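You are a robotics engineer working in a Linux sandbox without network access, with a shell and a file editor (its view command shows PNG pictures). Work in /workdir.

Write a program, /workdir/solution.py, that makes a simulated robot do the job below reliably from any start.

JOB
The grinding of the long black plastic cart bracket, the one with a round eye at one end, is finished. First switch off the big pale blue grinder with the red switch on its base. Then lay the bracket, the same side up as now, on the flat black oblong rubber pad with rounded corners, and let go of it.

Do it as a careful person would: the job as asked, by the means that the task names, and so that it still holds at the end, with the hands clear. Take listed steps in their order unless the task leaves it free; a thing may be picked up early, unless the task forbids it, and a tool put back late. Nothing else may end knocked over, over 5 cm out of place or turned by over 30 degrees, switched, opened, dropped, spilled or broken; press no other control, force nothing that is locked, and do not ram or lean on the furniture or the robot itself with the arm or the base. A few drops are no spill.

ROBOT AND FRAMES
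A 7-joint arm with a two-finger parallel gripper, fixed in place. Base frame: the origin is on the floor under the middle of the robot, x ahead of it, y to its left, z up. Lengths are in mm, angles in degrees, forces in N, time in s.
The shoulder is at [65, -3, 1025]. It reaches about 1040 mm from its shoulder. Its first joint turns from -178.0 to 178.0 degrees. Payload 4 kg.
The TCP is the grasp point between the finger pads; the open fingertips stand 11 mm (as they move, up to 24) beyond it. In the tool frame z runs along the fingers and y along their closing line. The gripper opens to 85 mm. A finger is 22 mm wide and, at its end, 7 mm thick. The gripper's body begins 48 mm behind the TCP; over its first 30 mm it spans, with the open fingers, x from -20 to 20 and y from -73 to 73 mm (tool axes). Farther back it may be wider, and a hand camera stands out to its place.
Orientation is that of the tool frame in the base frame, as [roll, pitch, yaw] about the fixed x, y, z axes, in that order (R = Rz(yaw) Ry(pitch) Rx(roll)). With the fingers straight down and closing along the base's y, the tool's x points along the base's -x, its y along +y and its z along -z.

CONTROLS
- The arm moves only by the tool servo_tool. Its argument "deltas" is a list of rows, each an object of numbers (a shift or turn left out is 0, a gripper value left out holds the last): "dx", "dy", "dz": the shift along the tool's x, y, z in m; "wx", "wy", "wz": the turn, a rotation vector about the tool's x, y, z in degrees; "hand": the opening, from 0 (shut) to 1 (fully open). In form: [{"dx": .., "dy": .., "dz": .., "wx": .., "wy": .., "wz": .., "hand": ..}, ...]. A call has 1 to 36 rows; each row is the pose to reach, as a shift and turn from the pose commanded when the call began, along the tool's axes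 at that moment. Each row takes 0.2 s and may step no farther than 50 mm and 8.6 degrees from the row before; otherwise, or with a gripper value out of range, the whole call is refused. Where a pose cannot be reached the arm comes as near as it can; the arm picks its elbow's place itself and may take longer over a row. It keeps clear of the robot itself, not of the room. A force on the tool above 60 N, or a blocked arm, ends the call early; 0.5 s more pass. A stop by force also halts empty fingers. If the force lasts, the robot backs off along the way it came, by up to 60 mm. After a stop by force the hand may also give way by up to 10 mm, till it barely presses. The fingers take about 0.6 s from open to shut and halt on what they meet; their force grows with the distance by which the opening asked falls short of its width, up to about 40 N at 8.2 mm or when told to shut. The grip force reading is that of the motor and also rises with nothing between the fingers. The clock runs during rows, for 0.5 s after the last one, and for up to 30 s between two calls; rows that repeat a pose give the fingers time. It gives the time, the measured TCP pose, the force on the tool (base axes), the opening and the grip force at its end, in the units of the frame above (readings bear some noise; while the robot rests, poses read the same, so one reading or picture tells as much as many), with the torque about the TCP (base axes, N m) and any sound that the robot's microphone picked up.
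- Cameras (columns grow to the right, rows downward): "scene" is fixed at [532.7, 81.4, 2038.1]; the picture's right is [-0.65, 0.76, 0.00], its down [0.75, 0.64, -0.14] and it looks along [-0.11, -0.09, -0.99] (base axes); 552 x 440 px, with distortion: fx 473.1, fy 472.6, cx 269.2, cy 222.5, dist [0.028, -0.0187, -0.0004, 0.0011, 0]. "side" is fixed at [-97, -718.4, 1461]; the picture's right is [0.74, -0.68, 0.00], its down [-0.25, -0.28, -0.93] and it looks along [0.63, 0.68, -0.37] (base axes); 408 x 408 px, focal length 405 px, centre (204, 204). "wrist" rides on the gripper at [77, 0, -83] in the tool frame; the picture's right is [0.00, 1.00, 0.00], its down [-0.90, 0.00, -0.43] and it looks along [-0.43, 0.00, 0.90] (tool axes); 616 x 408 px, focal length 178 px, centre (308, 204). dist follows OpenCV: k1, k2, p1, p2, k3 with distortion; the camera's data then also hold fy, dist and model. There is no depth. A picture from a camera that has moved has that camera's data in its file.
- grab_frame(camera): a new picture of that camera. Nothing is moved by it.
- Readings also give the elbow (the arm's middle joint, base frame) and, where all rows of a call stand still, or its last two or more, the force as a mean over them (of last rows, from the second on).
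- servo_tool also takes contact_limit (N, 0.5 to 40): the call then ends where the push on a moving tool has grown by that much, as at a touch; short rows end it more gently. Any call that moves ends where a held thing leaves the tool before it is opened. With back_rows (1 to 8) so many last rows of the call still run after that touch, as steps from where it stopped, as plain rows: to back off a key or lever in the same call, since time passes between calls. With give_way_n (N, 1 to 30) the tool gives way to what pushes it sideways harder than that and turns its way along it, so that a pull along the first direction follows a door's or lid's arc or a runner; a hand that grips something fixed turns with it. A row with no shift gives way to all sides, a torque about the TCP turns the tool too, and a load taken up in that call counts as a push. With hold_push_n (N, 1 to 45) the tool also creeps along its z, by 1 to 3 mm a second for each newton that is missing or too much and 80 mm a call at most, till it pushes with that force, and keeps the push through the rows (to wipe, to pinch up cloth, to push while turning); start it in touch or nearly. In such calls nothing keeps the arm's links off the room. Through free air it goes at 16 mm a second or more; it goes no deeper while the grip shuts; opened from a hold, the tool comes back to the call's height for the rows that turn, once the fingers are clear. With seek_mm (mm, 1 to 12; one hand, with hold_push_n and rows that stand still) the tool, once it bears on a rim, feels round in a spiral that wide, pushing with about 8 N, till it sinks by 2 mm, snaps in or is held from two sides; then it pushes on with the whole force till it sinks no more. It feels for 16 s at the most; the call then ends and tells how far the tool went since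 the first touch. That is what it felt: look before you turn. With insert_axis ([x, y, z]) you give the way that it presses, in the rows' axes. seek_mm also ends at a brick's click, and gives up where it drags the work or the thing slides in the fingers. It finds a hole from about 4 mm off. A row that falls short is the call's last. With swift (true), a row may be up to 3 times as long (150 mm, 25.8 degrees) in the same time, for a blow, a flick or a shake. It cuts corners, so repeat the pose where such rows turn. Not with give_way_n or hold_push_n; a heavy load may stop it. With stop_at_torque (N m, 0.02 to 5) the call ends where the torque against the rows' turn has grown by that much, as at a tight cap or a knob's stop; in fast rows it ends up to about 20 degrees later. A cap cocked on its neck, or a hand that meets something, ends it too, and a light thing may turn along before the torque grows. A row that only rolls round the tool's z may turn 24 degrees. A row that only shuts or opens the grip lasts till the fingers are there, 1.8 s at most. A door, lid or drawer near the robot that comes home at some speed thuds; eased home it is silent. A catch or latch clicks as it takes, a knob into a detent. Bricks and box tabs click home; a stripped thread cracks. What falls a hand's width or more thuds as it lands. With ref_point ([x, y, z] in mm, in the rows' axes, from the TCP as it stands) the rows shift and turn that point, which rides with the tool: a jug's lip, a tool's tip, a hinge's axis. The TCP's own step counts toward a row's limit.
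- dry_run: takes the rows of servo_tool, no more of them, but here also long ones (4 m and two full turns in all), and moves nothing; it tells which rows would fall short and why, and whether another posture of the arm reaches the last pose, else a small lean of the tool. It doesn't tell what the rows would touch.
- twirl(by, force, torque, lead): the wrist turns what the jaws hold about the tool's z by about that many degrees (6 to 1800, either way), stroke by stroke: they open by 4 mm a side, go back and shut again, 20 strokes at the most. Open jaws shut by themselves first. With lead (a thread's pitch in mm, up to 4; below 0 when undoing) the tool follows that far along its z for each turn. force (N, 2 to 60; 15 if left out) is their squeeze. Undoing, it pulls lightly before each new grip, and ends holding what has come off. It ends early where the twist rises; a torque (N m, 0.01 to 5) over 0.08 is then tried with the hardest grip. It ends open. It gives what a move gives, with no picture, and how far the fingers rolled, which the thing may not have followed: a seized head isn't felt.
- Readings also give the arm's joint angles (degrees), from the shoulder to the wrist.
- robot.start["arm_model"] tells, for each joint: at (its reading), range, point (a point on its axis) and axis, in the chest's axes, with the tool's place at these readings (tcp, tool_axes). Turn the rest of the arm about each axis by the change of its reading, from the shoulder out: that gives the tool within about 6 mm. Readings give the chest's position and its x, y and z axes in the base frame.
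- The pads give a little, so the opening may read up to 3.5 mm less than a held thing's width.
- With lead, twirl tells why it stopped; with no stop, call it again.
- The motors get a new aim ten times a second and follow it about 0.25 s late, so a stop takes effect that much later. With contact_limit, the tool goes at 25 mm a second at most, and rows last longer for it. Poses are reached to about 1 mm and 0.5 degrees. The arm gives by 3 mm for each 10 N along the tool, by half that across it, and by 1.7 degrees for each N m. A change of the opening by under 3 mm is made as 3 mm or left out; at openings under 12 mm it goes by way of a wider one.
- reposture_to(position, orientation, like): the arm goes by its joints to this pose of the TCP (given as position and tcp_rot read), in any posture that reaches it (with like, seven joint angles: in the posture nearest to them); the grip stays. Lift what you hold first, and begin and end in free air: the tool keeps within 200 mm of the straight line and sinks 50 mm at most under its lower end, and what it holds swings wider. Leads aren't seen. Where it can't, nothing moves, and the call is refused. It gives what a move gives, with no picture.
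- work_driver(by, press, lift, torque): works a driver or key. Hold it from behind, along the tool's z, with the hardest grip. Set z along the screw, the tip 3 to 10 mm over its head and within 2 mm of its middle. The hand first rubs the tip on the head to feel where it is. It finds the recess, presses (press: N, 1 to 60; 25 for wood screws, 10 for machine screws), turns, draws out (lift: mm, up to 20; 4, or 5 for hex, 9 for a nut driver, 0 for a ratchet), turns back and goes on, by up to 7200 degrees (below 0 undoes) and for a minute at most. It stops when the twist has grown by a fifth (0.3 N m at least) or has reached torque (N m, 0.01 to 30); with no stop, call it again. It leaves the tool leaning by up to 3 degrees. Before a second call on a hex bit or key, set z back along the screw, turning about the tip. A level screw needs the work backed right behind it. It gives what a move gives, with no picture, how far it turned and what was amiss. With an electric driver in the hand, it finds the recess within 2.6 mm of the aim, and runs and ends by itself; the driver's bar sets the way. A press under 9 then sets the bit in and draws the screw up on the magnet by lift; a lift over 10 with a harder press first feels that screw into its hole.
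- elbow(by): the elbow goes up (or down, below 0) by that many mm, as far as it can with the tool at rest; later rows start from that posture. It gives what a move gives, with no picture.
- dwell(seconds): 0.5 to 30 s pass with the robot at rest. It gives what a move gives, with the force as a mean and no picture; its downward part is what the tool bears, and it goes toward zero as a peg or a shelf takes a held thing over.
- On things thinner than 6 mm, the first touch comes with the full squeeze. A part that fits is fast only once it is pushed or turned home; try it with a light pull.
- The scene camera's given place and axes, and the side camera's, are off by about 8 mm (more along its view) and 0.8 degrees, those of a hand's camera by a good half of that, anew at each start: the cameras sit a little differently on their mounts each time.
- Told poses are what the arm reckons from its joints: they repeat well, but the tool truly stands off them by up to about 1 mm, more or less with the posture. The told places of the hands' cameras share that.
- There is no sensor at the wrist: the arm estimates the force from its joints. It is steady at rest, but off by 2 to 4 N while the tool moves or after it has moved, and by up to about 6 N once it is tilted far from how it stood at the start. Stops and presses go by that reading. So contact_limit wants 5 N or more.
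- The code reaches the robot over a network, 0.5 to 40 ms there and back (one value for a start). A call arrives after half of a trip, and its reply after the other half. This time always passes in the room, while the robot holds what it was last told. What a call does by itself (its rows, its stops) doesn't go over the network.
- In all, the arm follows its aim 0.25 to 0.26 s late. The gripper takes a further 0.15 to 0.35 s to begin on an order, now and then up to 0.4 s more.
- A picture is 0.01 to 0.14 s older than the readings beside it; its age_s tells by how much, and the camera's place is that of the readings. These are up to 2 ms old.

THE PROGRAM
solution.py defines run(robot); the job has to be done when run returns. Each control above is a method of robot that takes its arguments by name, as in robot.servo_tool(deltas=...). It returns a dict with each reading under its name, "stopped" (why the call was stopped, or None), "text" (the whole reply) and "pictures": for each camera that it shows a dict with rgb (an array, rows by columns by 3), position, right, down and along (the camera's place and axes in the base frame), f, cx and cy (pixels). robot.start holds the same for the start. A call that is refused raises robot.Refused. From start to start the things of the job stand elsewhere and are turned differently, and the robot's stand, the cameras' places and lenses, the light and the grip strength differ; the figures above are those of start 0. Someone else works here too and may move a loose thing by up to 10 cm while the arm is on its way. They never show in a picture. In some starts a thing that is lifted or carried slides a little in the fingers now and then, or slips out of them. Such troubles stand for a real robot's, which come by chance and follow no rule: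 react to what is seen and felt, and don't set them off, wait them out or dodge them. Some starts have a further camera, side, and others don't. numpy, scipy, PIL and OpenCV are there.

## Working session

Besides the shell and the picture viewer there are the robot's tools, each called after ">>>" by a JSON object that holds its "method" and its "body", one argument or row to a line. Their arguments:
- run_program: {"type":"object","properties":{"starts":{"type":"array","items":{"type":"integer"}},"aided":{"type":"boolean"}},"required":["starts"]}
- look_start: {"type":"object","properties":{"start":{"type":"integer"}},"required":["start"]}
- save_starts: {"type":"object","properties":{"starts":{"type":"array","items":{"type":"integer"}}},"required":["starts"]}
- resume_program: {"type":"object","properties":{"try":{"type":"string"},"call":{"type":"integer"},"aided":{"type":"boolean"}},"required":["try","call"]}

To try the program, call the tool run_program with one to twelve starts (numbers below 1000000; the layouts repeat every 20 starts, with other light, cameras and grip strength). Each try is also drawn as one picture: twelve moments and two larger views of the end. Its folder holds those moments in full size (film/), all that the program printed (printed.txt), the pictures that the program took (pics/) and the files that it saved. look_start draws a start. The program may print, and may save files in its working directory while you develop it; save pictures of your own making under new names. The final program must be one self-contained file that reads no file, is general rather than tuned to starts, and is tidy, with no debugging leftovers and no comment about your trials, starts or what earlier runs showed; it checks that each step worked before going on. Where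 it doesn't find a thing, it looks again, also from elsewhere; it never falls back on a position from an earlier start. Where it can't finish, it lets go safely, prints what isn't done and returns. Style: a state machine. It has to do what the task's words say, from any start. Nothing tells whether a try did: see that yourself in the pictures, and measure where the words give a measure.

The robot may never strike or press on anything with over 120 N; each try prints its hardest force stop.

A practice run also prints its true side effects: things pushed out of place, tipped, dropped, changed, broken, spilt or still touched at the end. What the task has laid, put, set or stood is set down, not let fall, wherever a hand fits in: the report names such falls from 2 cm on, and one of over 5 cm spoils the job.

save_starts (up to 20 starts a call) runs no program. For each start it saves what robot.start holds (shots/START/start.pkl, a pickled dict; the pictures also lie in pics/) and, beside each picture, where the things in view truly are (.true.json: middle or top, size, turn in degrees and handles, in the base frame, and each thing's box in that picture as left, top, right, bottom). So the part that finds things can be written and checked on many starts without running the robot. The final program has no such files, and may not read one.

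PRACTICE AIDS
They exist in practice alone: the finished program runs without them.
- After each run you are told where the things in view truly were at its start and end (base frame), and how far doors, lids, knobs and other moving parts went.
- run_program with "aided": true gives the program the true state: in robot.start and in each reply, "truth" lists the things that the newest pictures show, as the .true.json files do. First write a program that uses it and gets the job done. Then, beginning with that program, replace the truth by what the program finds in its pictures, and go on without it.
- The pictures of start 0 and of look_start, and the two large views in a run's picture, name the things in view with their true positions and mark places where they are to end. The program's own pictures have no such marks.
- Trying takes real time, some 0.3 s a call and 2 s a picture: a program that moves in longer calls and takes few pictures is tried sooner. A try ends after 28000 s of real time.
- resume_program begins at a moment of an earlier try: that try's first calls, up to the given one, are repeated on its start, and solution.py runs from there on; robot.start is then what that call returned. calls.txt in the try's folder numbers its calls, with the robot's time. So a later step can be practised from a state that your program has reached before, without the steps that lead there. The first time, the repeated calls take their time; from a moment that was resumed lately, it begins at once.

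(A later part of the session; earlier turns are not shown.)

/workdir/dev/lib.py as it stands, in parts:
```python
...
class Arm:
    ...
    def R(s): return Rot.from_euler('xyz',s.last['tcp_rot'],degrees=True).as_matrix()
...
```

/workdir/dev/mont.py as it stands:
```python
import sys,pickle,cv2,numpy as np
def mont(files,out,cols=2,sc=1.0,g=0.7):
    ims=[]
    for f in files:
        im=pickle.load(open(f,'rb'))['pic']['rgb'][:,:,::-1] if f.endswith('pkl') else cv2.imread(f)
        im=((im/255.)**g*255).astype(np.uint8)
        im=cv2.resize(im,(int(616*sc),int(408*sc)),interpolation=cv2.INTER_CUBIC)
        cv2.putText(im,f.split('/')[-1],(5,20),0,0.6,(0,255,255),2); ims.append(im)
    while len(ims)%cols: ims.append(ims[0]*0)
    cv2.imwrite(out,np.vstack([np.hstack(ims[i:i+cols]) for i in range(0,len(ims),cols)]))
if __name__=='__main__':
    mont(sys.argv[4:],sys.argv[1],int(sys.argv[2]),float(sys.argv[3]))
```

>>> {"method": "run_program", "body": {
  "starts": [0,9],
  "aided": true
}}

```text
start 0: the program ran to its end; ended at 50 s after 50 calls; force stops 0; side effects: none; picture: runs/003_start0/film.png
truly, at the start (base frame, mm): big grinder switch middle [623.0, 275.0, 952.0], turned to 25.0 degrees (shut -25.0, open 25.0); cracked cart bracket middle [575.0, 71.0, 1053.0], turned -90.0 degrees; rubber pad middle [611.0, -372.0, 908.0], turned -86.0 degrees; big grinder left eye shield middle [613.0, 520.0, 1145.0], turned to -48.0 degrees (shut -48.0, open 160.0)
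truly, at the end (base frame, mm): big grinder switch middle [623.0, 275.0, 952.0], turned to 25.0 degrees (shut -25.0, open 25.0); cracked cart bracket middle [575.0, 71.0, 1053.0], turned -90.0 degrees; rubber pad middle [611.0, -372.0, 908.0], turned -86.0 degrees; drill bit middle [606.0, -170.0, 902.0], turned 6.0 degrees; tin can middle [799.0, -374.0, 967.0], turned -90.0 degrees; drill bit middle [604.0, -164.0, 902.0], turned 6.0 degrees; welding rod stub middle [794.0, -375.0, 941.0], turned -81.0 degrees; drill bit middle [603.0, -157.0, 902.0], turned 6.0 degrees; welding rod stub middle [798.0, -374.0, 939.0], turned -89.0 degrees; drill bit middle [602.0, -150.0, 902.0], turned 6.0 degrees; wide tape roll middle [701.0, -507.0, 946.0], turned -90.0 degrees; welding rod stub middle [809.0, -373.0, 942.0], turned -85.0 degrees; drill bit middle [601.0, -144.0, 902.0], turned 6.0 degrees; drill bit middle [600.0, -137.0, 902.0], turned 6.0 degrees; steel shim middle [786.0, -270.0, 901.0], turned -66.0 degrees; drill bit middle [598.0, -131.0, 902.0], turned 6.0 degrees
truly, parts that move: big grinder switch turns from -25 (shut) to 25 (open) degrees: 25 at the start, 25 to 25 on the way, 25 at the end; big grinder left eye shield turns from -48 (shut) to 160 (open) degrees: -48 at the start, -48 to -48 on the way, -48 at the end; big grinder right eye shield turns from -48 (shut) to 160 (open) degrees: 160 at the start, 160 to 160 on the way, 160 at the end; coarse grinding wheel turns from 0 (shut) to 360 (open) degrees: 283084 at the start, 283084 to 1.04784e+06 on the way, 1.04784e+06 at the end; fine grinding wheel turns from 0 (shut) to 360 (open) degrees: 342939 at the start, 342939 to 773579 on the way, 773579 at the end; small grinding wheel turns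 from 0 (shut) to 360 (open) degrees: 0 at the start, 0 to 0 on the way, 0 at the end; small grinder right eye shield turns from -48 (shut) to 160 (open) degrees: 160 at the start, 160 to 160 on the way, 160 at the end
1.9, 48.4, 50.4, -24.3, 105.9, 110.0], 'stopped': None} [] []
{'t': 36.1, 'position': [494.2, -9.2, 1152.8], 'tcp_rot': [179.8, 0.1, 89.9], 'wrist_force': [0.7, 0.2, 0.6], 'moment': [-0.03, -0.03, -0.19], 'gripper_width': 85.0, 'grip_force': 0.1, 'joint angles': [30.2, 19.8, 49.3, 68.4, -15.0, 97.9, 105.1], 'stopped': None} [] []
{'t': 38.1, 'position': [485.3, 11.9, 1113.4], 'tcp_rot': [-179.8, 14.7, 140.3], 'wrist_force': [0.1, 0.1, 0.7], 'moment': [-0.01, 0.01, -0.11], 'gripper_width': 85.0, 'grip_force': 0.1, 'joint angles': [42.5, 8.5, 39.4, 88.3, 5.0, 74.6, 135.4], 'stopped': None} [] []
{'t': 40.0, 'position': [455.5, 70.8, 1042.2], 'tcp_rot': [179.9, 50.2, 164.6], 'wrist_force': [-1.4, 0.2, -0.3], 'moment': [0.06, -0.41, -0.24], 'gripper_width': 85.0, 'grip_force': 0.0, 'joint angles': [49.1, -3.9, 10.0, 134.3, 73.3, 41.2, 70.5], 'stopped': None} [] []
{'t': 43.0, 'position': [475.0, -29.0, 1153.7], 'tcp_rot': [179.8, 0.1, 90.1], 'wrist_force': [0.0, 2.3, 0.4], 'moment': [-0.24, 0.18, -0.04], 'gripper_width': 85.0, 'grip_force': 0.0, 'joint angles': [20.4, 14.9, 34.7, 71.4, -8.5, 96.0, 102.6], 'stopped': None} [] []
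{'t': 44.7, 'position': [623.0, -175.2, 1111.5], 'tcp_rot': [-179.9, 0.1, 90.2], 'wrist_force': [-0.8, 1.2, 0.8], 'moment': [-0.25, -0.09, -0.19], 'gripper_width': 85.0, 'grip_force': 0.1, 'joint angles': [-9.0, 44.1, 31.4, 30.7, -22.3, 108.4, 115.5], 'stopped': None} [] []
{'t': 47.0, 'position': [621.9, -256.5, 1110.8], 'tcp_rot': [-180.0, 0.0, 89.9], 'wrist_force': [0.0, 1.6, -0.2], 'moment': [-0.3, 0.15, -0.06], 'gripper_width': 85.0, 'grip_force': 0.1, 'joint angles': [-24.6, 54.3, 0.6, 7.1, -0.5, 118.6, 114.5], 'stopped': None} [] []
{'t': 48.0, 'position': [603.7, -298.1, 1110.4], 'tcp_rot': [179.8, 0.2, 89.8], 'wrist_force': [0.1, 1.0, 0.1], 'moment': [-0.13, 0.1, -0.11], 'gripper_width': 85.0, 'grip_force': 0.0, 'joint angles': [-28.8, 54.6, 0.5, 6.6, -0.4, 118.6, 118.7], 'stopped': None} [] []
{'t': 48.7, 'position': [604.4, -299.7, 1109.7], 'tcp_rot': [179.5, 0.5, 89.9], 'wrist_force': [-0.6, 0.7, 0.2], 'moment': [-0.07, 0.04, -0.09], 'gripper_width': 85.0, 'grip_force': 0.0, 'joint angles': [-28.8, 53.6, 0.5, 8.9, -0.3, 116.8, 118.9], 'stopped': None} [] []
{'t': 49.6, 'position': [605.5, -318.9, 1094.1], 'tcp_rot': [179.6, 0.3, 89.9], 'wrist_force': [-0.6, 0.5, 2.4], 'moment': [-0.08, -0.09, -0.15], 'gripper_width': 85.0, 'grip_force': 0.0, 'joint angles': [-30.4, 57.0, 0.5, 4.7, -0.5, 117.9, 120.3], 'stopped': None} [] []

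start 9: the program ran to its end; ended at 48 s after 50 calls; force stops 0; side effects: none; picture: runs/003_start9/film.png
truly, at the start (base frame, mm): big grinder switch middle [523.0, 225.0, 952.0], turned to 25.0 degrees (shut -25.0, open 25.0); cracked cart bracket middle [475.0, 21.0, 1053.0], turned -90.0 degrees; rubber pad middle [562.0, -403.0, 908.0], turned 90.0 degrees; big grinder right eye shield middle [611.0, 20.0, 1199.0], turned to 160.0 degrees (shut -48.0, open 160.0); coarse grinding wheel middle [620.0, 20.0, 1062.0], turned to 134452.9 degrees (shut 0.0, open 360.0); backing pad middle [535.0, -22.0, 912.0], turned -90.0 degrees; drill bit middle [498.0, -181.0, 902.0], turned 6.0 degrees; drill bit middle [500.0, -187.0, 902.0], turned 6.0 degrees; drill bit middle [501.0, -194.0, 902.0], turned 6.0 degrees; drill bit middle [502.0, -200.0, 902.0], turned 6.0 degrees; drill bit middle [503.0, -207.0, 902.0], turned 6.0 degrees; drill bit middle [504.0, -214.0, 902.0], turned 6.0 degrees; drill bit middle [506.0, -220.0, 902.0], turned 6.0 degrees; gusset plate middle [655.0, -40.0, 901.0], turned -50.0 degrees; hex nut middle [611.0, -202.0, 909.0], turned 17.0 degrees; shallow tin middle [620.0, -194.0, 915.0], turned -90.0 degrees
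truly, at the end (base frame, mm): big grinder switch middle [523.0, 225.0, 952.0], turned to 25.0 degrees (shut -25.0, open 25.0); cracked cart bracket middle [475.0, 21.0, 1053.0], turned -90.0 degrees; rubber pad middle [562.0, -403.0, 908.0], turned 90.0 degrees; tin can middle [699.0, -424.0, 967.0], turned -90.0 degrees; welding rod stub middle [694.0, -425.0, 941.0], turned -81.0 degrees; wide tape roll middle [601.0, -557.0, 946.0], turned -90.0 degrees; welding rod stub middle [709.0, -423.0, 942.0], turned -85.0 degrees; steel shim middle [685.0, -320.0, 901.0], turned -66.0 degrees; white filler rod middle [730.0, -350.0, 904.0], turned 13.0 degrees; drill bit middle [506.0, -220.0, 902.0], turned 6.0 degrees; drill bit middle [504.0, -214.0, 902.0], turned 6.0 degrees; hex nut middle [611.0, -202.0, 909.0], turned 17.0 degrees; drill bit middle [503.0, -207.0, 902.0], turned 6.0 degrees; bent steel pipe middle [545.0, -651.0, 909.0], turned -90.0 degrees; drill bit middle [502.0, -200.0, 902.0], turned 6.0 degrees; shallow tin middle [620.0, -194.0, 915.0], turned -90.0 degrees
truly, parts that move: big grinder switch turns from -25 (shut) to 25 (open) degrees: 25 at the start, 25 to 25 on the way, 25 at the end; big grinder right eye shield turns from -48 (shut) to 160 (open) degrees: 160 at the start, 160 to 160 on the way, 160 at the end; coarse grinding wheel turns from 0 (shut) to 360 (open) degrees: 134453 at the start, 134453 to 1.02439e+06 on the way, 1.02439e+06 at the end; big grinder left eye shield turns from -48 (shut) to 160 (open) degrees: -48 at the start, -48 to -48 on the way, -48 at the end; fine grinding wheel turns from 0 (shut) to 360 (open) degrees: 308856 at the start, 308856 to 747413 on the way, 747413 at the end; small grinder right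 eye shield turns from -48 (shut) to 160 (open) degrees: 160 at the start, 160 to 160 on the way, 160 at the end; small grinding wheel turns from 0 (shut) to 360 (open) degrees: 0 at the start, 0 to 0 on the way, 0 at the end
9, 70.6, -1.5, 95.5, 103.7], 'stopped': None} [] []
{'t': 34.4, 'position': [394.0, -59.1, 1152.6], 'tcp_rot': [-180.0, 0.1, 90.2], 'wrist_force': [1.3, 2.5, -0.3], 'moment': [-0.12, 0.04, -0.09], 'gripper_width': 85.3, 'grip_force': 0.1, 'joint angles': [-6.3, 3.3, 4.2, 83.5, -0.2, 93.1, 100.7], 'stopped': None} [] []
{'t': 36.4, 'position': [385.5, -38.7, 1113.7], 'tcp_rot': [-179.7, 14.9, 140.2], 'wrist_force': [-0.4, 2.1, 2.0], 'moment': [-0.2, -0.26, -0.07], 'gripper_width': 85.3, 'grip_force': 0.0, 'joint angles': [0.4, -6.4, -2.0, 101.9, 10.4, 73.8, 135.9], 'stopped': None} [] []
{'t': 38.1, 'position': [355.5, 21.0, 1043.1], 'tcp_rot': [179.9, 50.3, 164.7], 'wrist_force': [1.0, 1.6, -2.0], 'moment': [-0.11, -0.18, -0.04], 'gripper_width': 85.3, 'grip_force': 0.1, 'joint angles': [-7.3, -28.3, -30.3, 144.7, 41.0, 24.9, 107.5], 'stopped': None} [] []
{'t': 41.1, 'position': [375.4, -79.0, 1152.1], 'tcp_rot': [-179.9, -0.2, 90.2], 'wrist_force': [1.2, 0.9, 1.3], 'moment': [-0.12, -0.09, -0.07], 'gripper_width': 85.3, 'grip_force': 0.0, 'joint angles': [-13.7, 1.6, 0.8, 85.4, -0.2, 93.1, 104.7], 'stopped': None} [] []
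{'t': 42.8, 'position': [522.5, -226.2, 1112.5], 'tcp_rot': [-179.9, 0.1, 89.8], 'wrist_force': [1.6, 1.1, 2.1], 'moment': [-0.22, 0.01, -0.14], 'gripper_width': 85.3, 'grip_force': 0.1, 'joint angles': [-23.4, 28.6, 5.5, 56.4, -2.5, 95.2, 117.8], 'stopped': None} [] []
{'t': 44.0, 'position': [522.7, -324.4, 1111.3], 'tcp_rot': [-180.0, -0.1, 89.9], 'wrist_force': [1.3, 2.1, 1.1], 'moment': [-0.3, -0.07, -0.15], 'gripper_width': 85.3, 'grip_force': 0.0, 'joint angles': [-33.1, 37.6, 5.8, 40.9, -3.6, 101.6, 126.8], 'stopped': None} [] []
{'t': 45.1, 'position': [473.1, -425.3, 1112.7], 'tcp_rot': [179.8, -0.1, 90.3], 'wrist_force': [-0.2, 0.7, 0.0], 'moment': [-0.07, -0.22, -0.1], 'gripper_width': 85.3, 'grip_force': 0.1, 'joint angles': [-44.7, 44.0, 5.4, 28.3, -4.2, 107.7, 137.7], 'stopped': None} [] []
{'t': 46.5, 'position': [510.2, -424.3, 1111.8], 'tcp_rot': [179.6, 0.4, 90.2], 'wrist_force': [1.1, 0.4, 0.5], 'moment': [-0.12, -0.01, -0.21], 'gripper_width': 85.3, 'grip_force': 0.0, 'joint angles': [-42.9, 52.6, 5.4, 10.7, -4.8, 116.2, 134.3], 'stopped': None} [] []
{'t': 47.6, 'position': [562.3, -423.2, 1039.2], 'tcp_rot': [180.0, 0.2, 90.1], 'wrist_force': [0.0, 1.3, 1.4], 'moment': [-0.08, -0.26, 0.04], 'gripper_width': 85.3, 'grip_force': 0.1, 'joint angles': [-39.7, 58.9, 5.3, 11.2, -4.7, 109.9, 130.9], 'stopped': None} [] []
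```

```bash
cd /workdir; python3 dev/mont.py pics/a.png 3 1.0 runs/003_start9/{s0,c0,c3,c4,w0,w2,b0,b1,b2,b3,b4,b5,p1,p2,p4}.pkl; ls runs/003_start9/film
```

```text
00_0s.png
01_6s.png
02_12s.png
03_12s.png
04_19s.png
05_25s.png
06_31s.png
07_36s.png
08_43s.png
09_43s.png
10_48s.png
11_48s.png
```

View /workdir/pics/a.png

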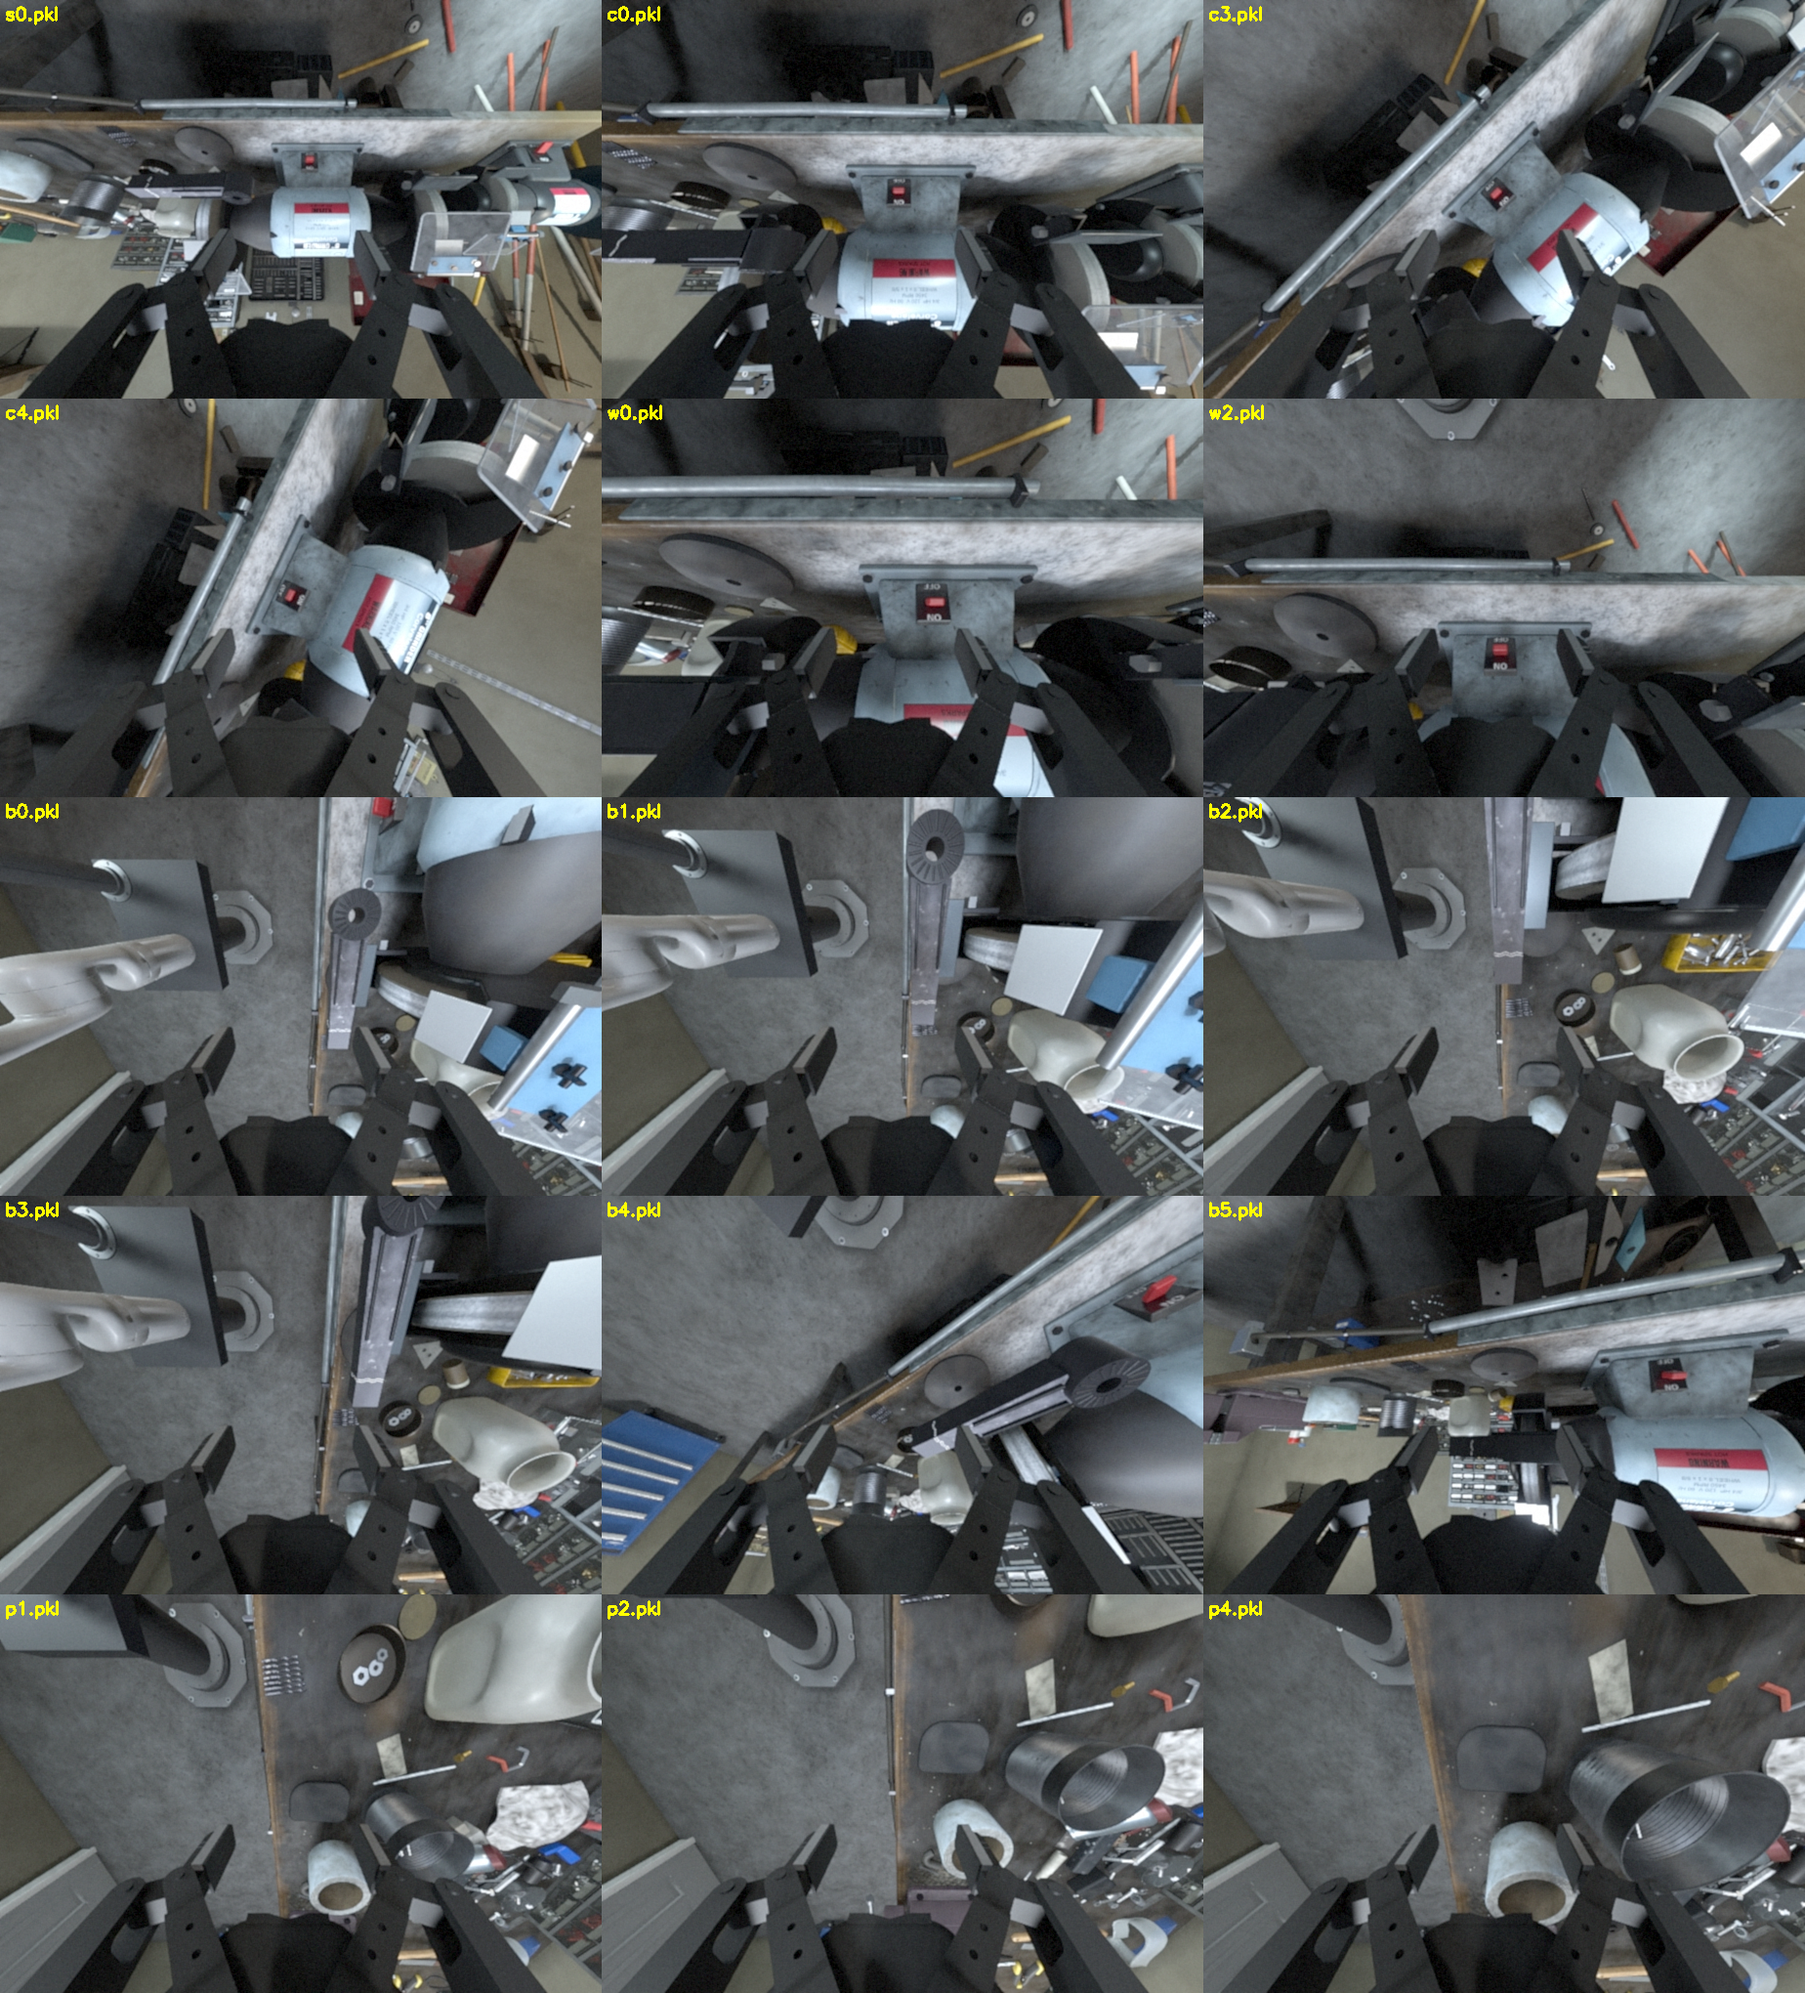

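View /workdir/runs/003_start0/film.png

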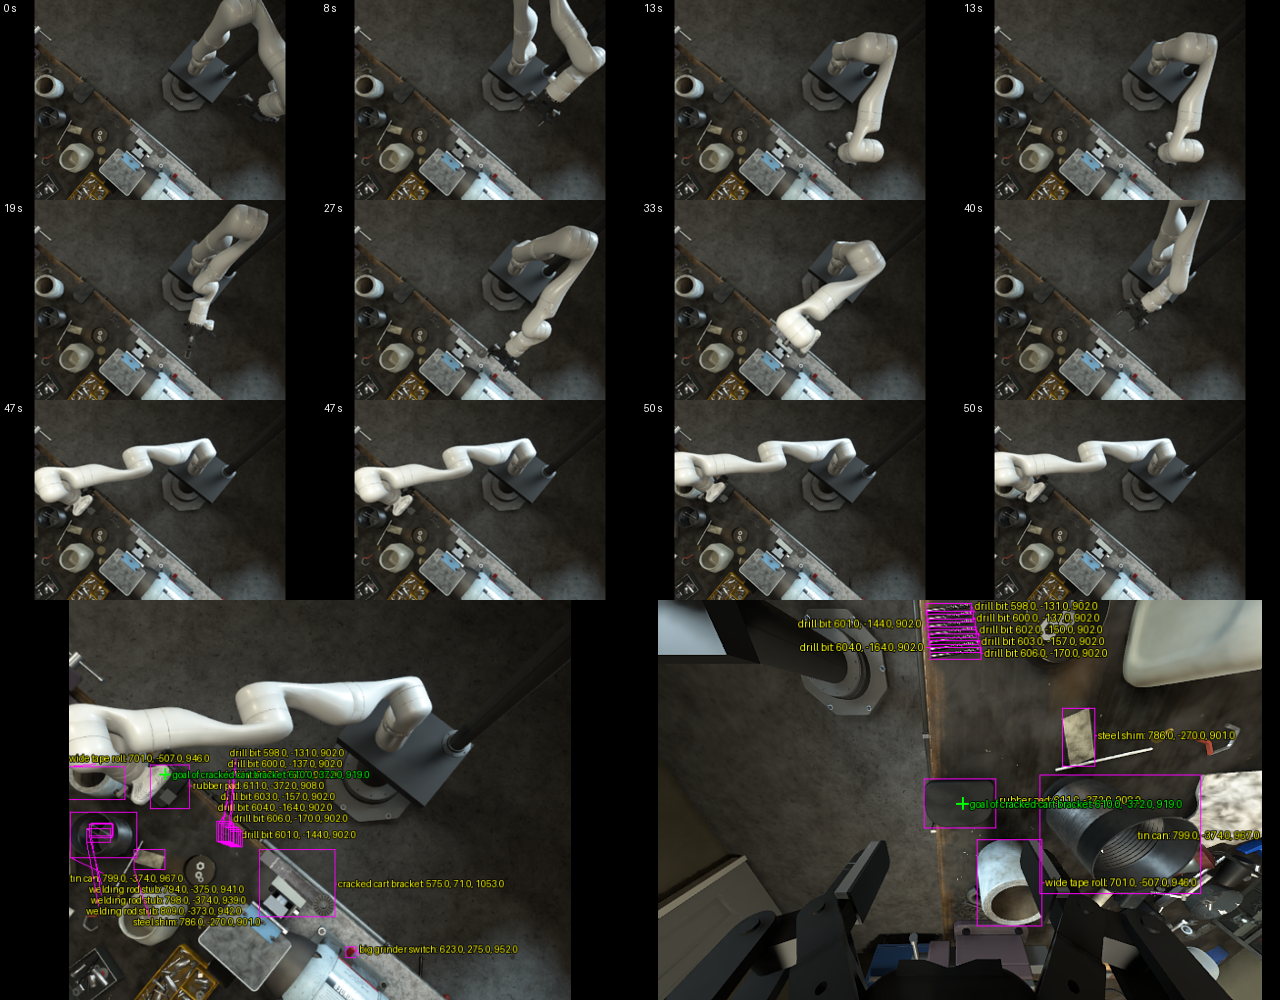

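```bash
cd /workdir; cat > dev/cal.py <<'E'
import numpy as np, cv2, pickle, sys, time
from scipy.spatial.transform import Rotation as Rot
from scipy.optimize import least_squares

class View:
    def __init__(s,pic,mount=np.zeros(6)):
        s.rgb=pic['rgb']; s.gray=np.sqrt(s.rgb.astype(np.float32).mean(2)/255)
        s.K=np.array([[pic['f'],0,pic['cx']-OFF],[0,pic['f'],pic['cy']-OFF],[0,0,1]])
        s.R0=Rot.from_matrix(np.column_stack([pic['right'],pic['down'],pic['along']])).as_matrix(); s.c0=np.array(pic['position'],float)
        s.mount(mount)
    def mount(s,m):
        s.c=s.c0+s.R0@m[:3]; s.R=s.R0@Rot.from_rotvec(m[3:],degrees=True).as_matrix()
    def project(s,P):
        q=(np.asarray(P,float)-s.c)@s.R@s.K.T
        return q[...,:2]/np.maximum(q[...,2:],1e-3)
    def ray(s,uv):
        uv=np.asarray(uv,float); d=np.concatenate([uv,np.ones(uv.shape[:-1]+(1,))],-1)@np.linalg.inv(s.K).T@s.R.T
        return d/np.linalg.norm(d,axis=-1,keepdims=True)
OFF=0.5
def free_mask(shape):
    m=np.zeros(shape,np.uint8); m[3:-3,3:-3]=1
    cv2.fillPoly(m,[np.array([(0,408),(0,345),(125,262),(165,255),(205,215),(411,215),(451,255),(491,262),(616,345),(616,408)])],0)
    return m
def flat(g):
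    g=cv2.GaussianBlur(g,(0,0),0.8); m=cv2.GaussianBlur(g,(0,0),6); d=g-m
    return np.clip(128+50*d/np.sqrt(cv2.GaussianBlur(d*d,(0,0),6)+0.02**2),0,255).astype(np.uint8)
def track(a,b,pts,rng=None):
    H=b.K@b.R.T@a.R@np.linalg.inv(a.K); size=a.gray.shape[::-1]
    fl=cv2.INTER_CUBIC|cv2.WARP_INVERSE_MAP
    A=flat(a.gray); B=flat(cv2.warpPerspective(b.gray,H,size,flags=fl,borderMode=cv2.BORDER_REPLICATE))
    ok=cv2.erode(cv2.warpPerspective(free_mask(a.gray.shape),H,size,flags=cv2.WARP_INVERSE_MAP),np.ones((13,13)))
    k=dict(winSize=(13,13),maxLevel=3,criteria=(3,40,0.005))
    q,s1,_=cv2.calcOpticalFlowPyrLK(A,B,pts,None,**k); r,s2,_=cv2.calcOpticalFlowPyrLK(B,A,q,None,**k)
    qi=np.clip(np.round(q).astype(int),0,np.array(size)-1)
    good=(s1[:,0]&s2[:,0]).astype(bool)&(np.linalg.norm(r-pts,axis=1)<0.4)&(ok[qi[:,1],qi[:,0]]>0)
    return cv2.perspectiveTransform(q[None],H)[0],good
def calibrate(views):
    a=views[0]
    pts=cv2.goodFeaturesToTrack(cv2.GaussianBlur(a.gray,(0,0),1.0),500,0.004,6,mask=cv2.erode(free_mask(a.gray.shape),np.ones((11,11))),blockSize=7)[:,0]
    T=[track(a,b,pts) for b in views[1:]]
    uv=np.array([t[0] for t in T]); ok=np.array([t[1] for t in T])
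    moved=np.array([np.linalg.norm(b.c0-a.c0)>20 for b in views[1:]])
    keep=ok[moved].any(0)&ok[~moved].any(0); pts,uv,ok=pts[keep],uv[:,keep],ok[:,keep]
    print('tracks',len(keep),ok.sum(1))
    def res(m,w):
        for v in views: v.mount(m)
        P=a.c+a.ray(pts)/w[:,None]*1000
        return np.array([v.project(P) for v in views[1:]])-uv
    m=np.zeros(6); w=np.full(len(pts),2.0); prior=np.array([8,8,8,1,1,1.])
    for it in range(40):
        r=res(m,w); sig=max(0.3,3*0.8**it)
        W=(ok/(1+(r**2).sum(2)/sig**2)/sig**2)[...,None]
        if it<3: W=ok[...,None]*moved[:,None,None]/sig**2
        Jw=(res(m,w+1e-3)-r)/1e-3
        Jm=np.stack([(res(m+d,w)-r)/1e-3 for d in np.eye(6)*1e-3],-1)
        D=(W*Jw*Jw).sum((0,2))+1e-3; E=np.einsum('vpk,vpki->pi',W*Jw,Jm); gw=(W*Jw*r).sum((0,2))
        A=np.einsum('vpki,vpkj->ij',W[...,None]*Jm,Jm)+np.diag(prior**-2)-E.T@(E/D[:,None])
        g=np.einsum('vpki,vpk->i',Jm,W*r)+m/prior**2-E.T@(gw/D)
        dm=-np.linalg.solve(A,g)*(it>=3); m=m+dm; w=np.clip(w-(gw+E@dm)/D,0.05,15)
    r=res(m,w); e=np.linalg.norm(r,axis=2)
    print('med',[round(float(np.median(x[o])),2) for x,o in zip(e,ok)],'sd',np.sqrt(np.diag(np.linalg.inv(A))).round(2))
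    return m
def load(run,n): return pickle.load(open(f'/workdir/runs/{run}/{n}.pkl','rb'))
if __name__=='__main__':
  np.set_printoptions(suppress=True,precision=2)
  for run in ['003_start0','003_start9']:
    for n in ['s0','c0','c3','c4','b0','p4']:
        d=load(run,n); print(n,d['R'].T@(d['pic']['position']-d['p']),d['R'].T@d['pic']['along']*100)
    for OFF in [0,0.5]:
      for names in (['c0','c1','c2','c3','c4','c5'],['c0','c1','c3','c5'],['c0','c1','c4','c5'],['c3','c0','c1','c2','c4','c5']):
        V=[View(load(run,n)['pic']) for n in names]; t=time.time()
        print(run,OFF,names,calibrate(V),round(time.time()-t,2))
E
python3 dev/cal.py
```

```text
s0 [ 76.7    1.54 -84.17] [-42.8    0.07  90.38]
c0 [ 76.52   1.3  -84.14] [-42.79   0.07  90.37]
c3 [ 77.9    1.5  -83.55] [-42.82  -0.1   90.37]
c4 [ 78.49   0.65 -83.25] [-42.94  -0.18  90.31]
b0 [ 78.45  -0.41 -84.06] [-43.02  -0.06  90.28]
p4 [ 78.26  -0.35 -83.82] [-42.97  -0.17  90.31]
tracks 500 [196 102 214 150 148]
med [0.16, 0.31, 0.27, 0.29, 0.32] sd [0.06 0.07 0.26 0.01 0.01 0.02]
003_start0 0 ['c0', 'c1', 'c2', 'c3', 'c4', 'c5'] [ 3.22 -2.37  5.2   0.48  0.27  0.08] 0.7
tracks 500 [180 178 126]
med [0.18, 0.27, 0.26] sd [0.09 0.13 0.59 0.01 0.01 0.05]
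003_start0 0 ['c0', 'c1', 'c3', 'c5'] [ 3.16 -2.23  4.59  0.49  0.29  0.22] 0.22
tracks 500 [154 123 126]
med [0.16, 0.29, 0.25] sd [0.07 0.09 0.44 0.01 0.01 0.05]
003_start0 0 ['c0', 'c1', 'c4', 'c5'] [ 3.28 -2.43  4.84  0.47  0.28  0.22] 0.2
tracks 500 [234 201 126 161 168]
med [0.31, 0.22, 0.32, 0.2, 0.46] sd [0.08 0.08 0.25 0.01 0.01 0.03]
003_start0 0 ['c3', 'c0', 'c1', 'c2', 'c4', 'c5'] [ 3.   -2.18  5.12  0.53  0.29  0.01] 0.38
tracks 500 [196 103 216 149 149]
med [0.15, 0.25, 0.23, 0.14, 0.29] sd [0.05 0.06 0.25 0.01 0.01 0.02]
003_start0 0.5 ['c0', 'c1', 'c2', 'c3', 'c4', 'c5'] [ 2.95 -2.56  5.7   0.59  0.2   0.08] 0.37
tracks 500 [180 179 127]
med [0.19, 0.22, 0.2] sd [0.08 0.12 0.57 0.01 0.01 0.05]
003_start0 0.5 ['c0', 'c1', 'c3', 'c5'] [ 3.   -2.46  4.77  0.59  0.19  0.23] 0.34
tracks 500 [155 123 127]
med [0.15, 0.16, 0.19] sd [0.06 0.08 0.42 0.01 0.01 0.04]
003_start0 0.5 ['c0', 'c1', 'c4', 'c5'] [ 3.03 -2.57  5.32  0.59  0.19  0.21] 0.32
tracks 500 [234 201 123 163 168]
med [0.22, 0.23, 0.21, 0.18, 0.44] sd [0.07 0.08 0.25 0.01 0.01 0.02]
003_start0 0.5 ['c3', 'c0', 'c1', 'c2', 'c4', 'c5'] [ 2.74 -2.48  5.67  0.61  0.2   0.02] 0.63
s0 [ 75.68  -1.24 -83.37] [-43.05  -0.07  90.26]
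c0 [ 75.83  -1.41 -83.35] [-43.     0.01  90.29]
c3 [ 75.19  -0.57 -83.81] [-43.13   0.02  90.23]
c4 [ 75.33   0.19 -83.57] [-43.01   0.03  90.28]
b0 [ 75.59   0.37 -83.74] [-43.1   -0.07  90.23]
p4 [ 75.21   0.53 -84.16] [-43.12   0.06  90.23]
tracks 500 [193  40 161 129 138]
med [0.25, 0.52, 0.33, 0.35, 0.33] sd [0.09 0.1  0.1  0.01 0.01 0.02]
003_start9 0 ['c0', 'c1', 'c2', 'c3', 'c4', 'c5'] [ 5.03  0.42 -5.58 -0.2   0.13 -0.17] 0.43
tracks 500 [184 145 126]
med [0.23, 0.3, 0.36] sd [0.13 0.16 0.12 0.02 0.02 0.02]
003_start9 0 ['c0', 'c1', 'c3', 'c5'] [ 5.01  0.41 -5.44 -0.18  0.12 -0.14] 0.24
tracks 500 [167 113 126]
med [0.24, 0.31, 0.35] sd [0.11 0.14 0.11 0.02 0.01 0.02]
003_start9 0 ['c0', 'c1', 'c4', 'c5'] [ 5.18  0.48 -5.73 -0.23  0.13 -0.16] 0.2
tracks 500 [154 146  42 120  97]
med [0.34, 0.26, 0.3, 0.26, 0.38] sd [0.1  0.13 0.13 0.02 0.01 0.02]
003_start9 0 ['c3', 'c0', 'c1', 'c2', 'c4', 'c5'] [ 5.27  0.29 -5.45 -0.2   0.13 -0.16] 0.44
tracks 500 [194  41 162 128 140]
med [0.25, 0.51, 0.3, 0.3, 0.29] sd [0.09 0.1  0.1  0.01 0.01 0.02]
003_start9 0.5 ['c0', 'c1', 'c2', 'c3', 'c4', 'c5'] [ 4.66  0.09 -5.71 -0.13  0.07 -0.19] 0.42
tracks 500 [186 146 126]
med [0.24, 0.29, 0.29] sd [0.13 0.16 0.11 0.02 0.02 0.02]
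003_start9 0.5 ['c0', 'c1', 'c3', 'c5'] [ 4.55 -0.03 -5.6  -0.13  0.06 -0.16] 0.27
tracks 500 [167 112 126]
med [0.24, 0.3, 0.29] sd [0.11 0.14 0.11 0.02 0.01 0.02]
003_start9 0.5 ['c0', 'c1', 'c4', 'c5'] [ 4.74  0.25 -5.8  -0.13  0.06 -0.19] 0.26
tracks 500 [161 152  42 125 102]
med [0.3, 0.25, 0.29, 0.27, 0.38] sd [0.1  0.13 0.13 0.02 0.01 0.02]
003_start9 0.5 ['c3', 'c0', 'c1', 'c2', 'c4', 'c5'] [ 4.78 -0.05 -5.6  -0.13  0.07 -0.15] 0.36
```

```bash
cd /workdir; cat > dev/geo.py <<'E'
import sys; sys.path.insert(0,'/workdir/dev')
from cal import *
def ortho(v,o,eu,ev,nu,nv,res,img=None):
    eu=np.array(eu,float)*res; ev=np.array(ev,float)*res
    H=v.K@v.R.T@np.column_stack([eu,ev,np.array(o,float)-v.c])
    return cv2.warpPerspective(v.rgb if img is None else img,H,(nu,nv),flags=cv2.INTER_CUBIC|cv2.WARP_INVERSE_MAP)
def views(run,names):
    m=calibrate([View(load(run,n)['pic']) for n in ['c0','c1','c2','c3','c4','c5']])
    return [View(load(run,n)['pic'],m) for n in names]
def grid(im,o,su,sv,res,step=20):
    im=np.ascontiguousarray(((im/255.)**0.55*255).astype(np.uint8)[:,:,::-1])
    for u in range(0,im.shape[1]):
        x=o[0]+su*u*res
        if abs(x/step-round(x/step))<res/step/2.01: cv2.line(im,(u,0),(u,8),(0,255,0)); cv2.putText(im,str(int(round(x))),(u-12,20),0,0.35,(0,255,0))
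    for v in range(0,im.shape[0]):
        x=o[1]+sv*v*res
        if abs(x/step-round(x/step))<res/step/2.01: cv2.line(im,(0,v),(8,v),(0,255,0)); cv2.putText(im,str(int(round(x))),(10,v+4),0,0.35,(0,255,0))
    return im
if __name__=='__main__':
    V=views('003_start0',['b0','b1','b3','b4','b5','c0'])
    ims=[]
    for v,z in zip(V[:4]+V[:2],[1072,1072,1066,1066,1066,1040]):
        ims.append(grid(ortho(v,[530,-50,z],[0,1,0],[1,0,0],750,360,1/3),(-50,530),1,1,1/3,10))
    m=calibrate([View(load('003_start0',n)['pic']) for n in ['c0','c1','c2','c3','c4','c5']])
    for v in [V[4],View(load('002_start0','v7')['pic'],m)]:
        ims.append(grid(ortho(v,[560,-50,1110],[0,1,0],[0,0,-1],750,360,1/3),(-50,1110),1,-1,1/3,10))
    cv2.imwrite('pics/a.png',np.vstack([np.hstack(ims[i:i+2]) for i in range(0,8,2)]))
E
python3 dev/geo.py
```

```text
tracks 500 [196 103 216 149 149]
med [0.15, 0.25, 0.23, 0.14, 0.29] sd [0.05 0.06 0.25 0.01 0.01 0.02]
tracks 500 [196 103 216 149 149]
med [0.15, 0.25, 0.23, 0.14, 0.29] sd [0.05 0.06 0.25 0.01 0.01 0.02]
```

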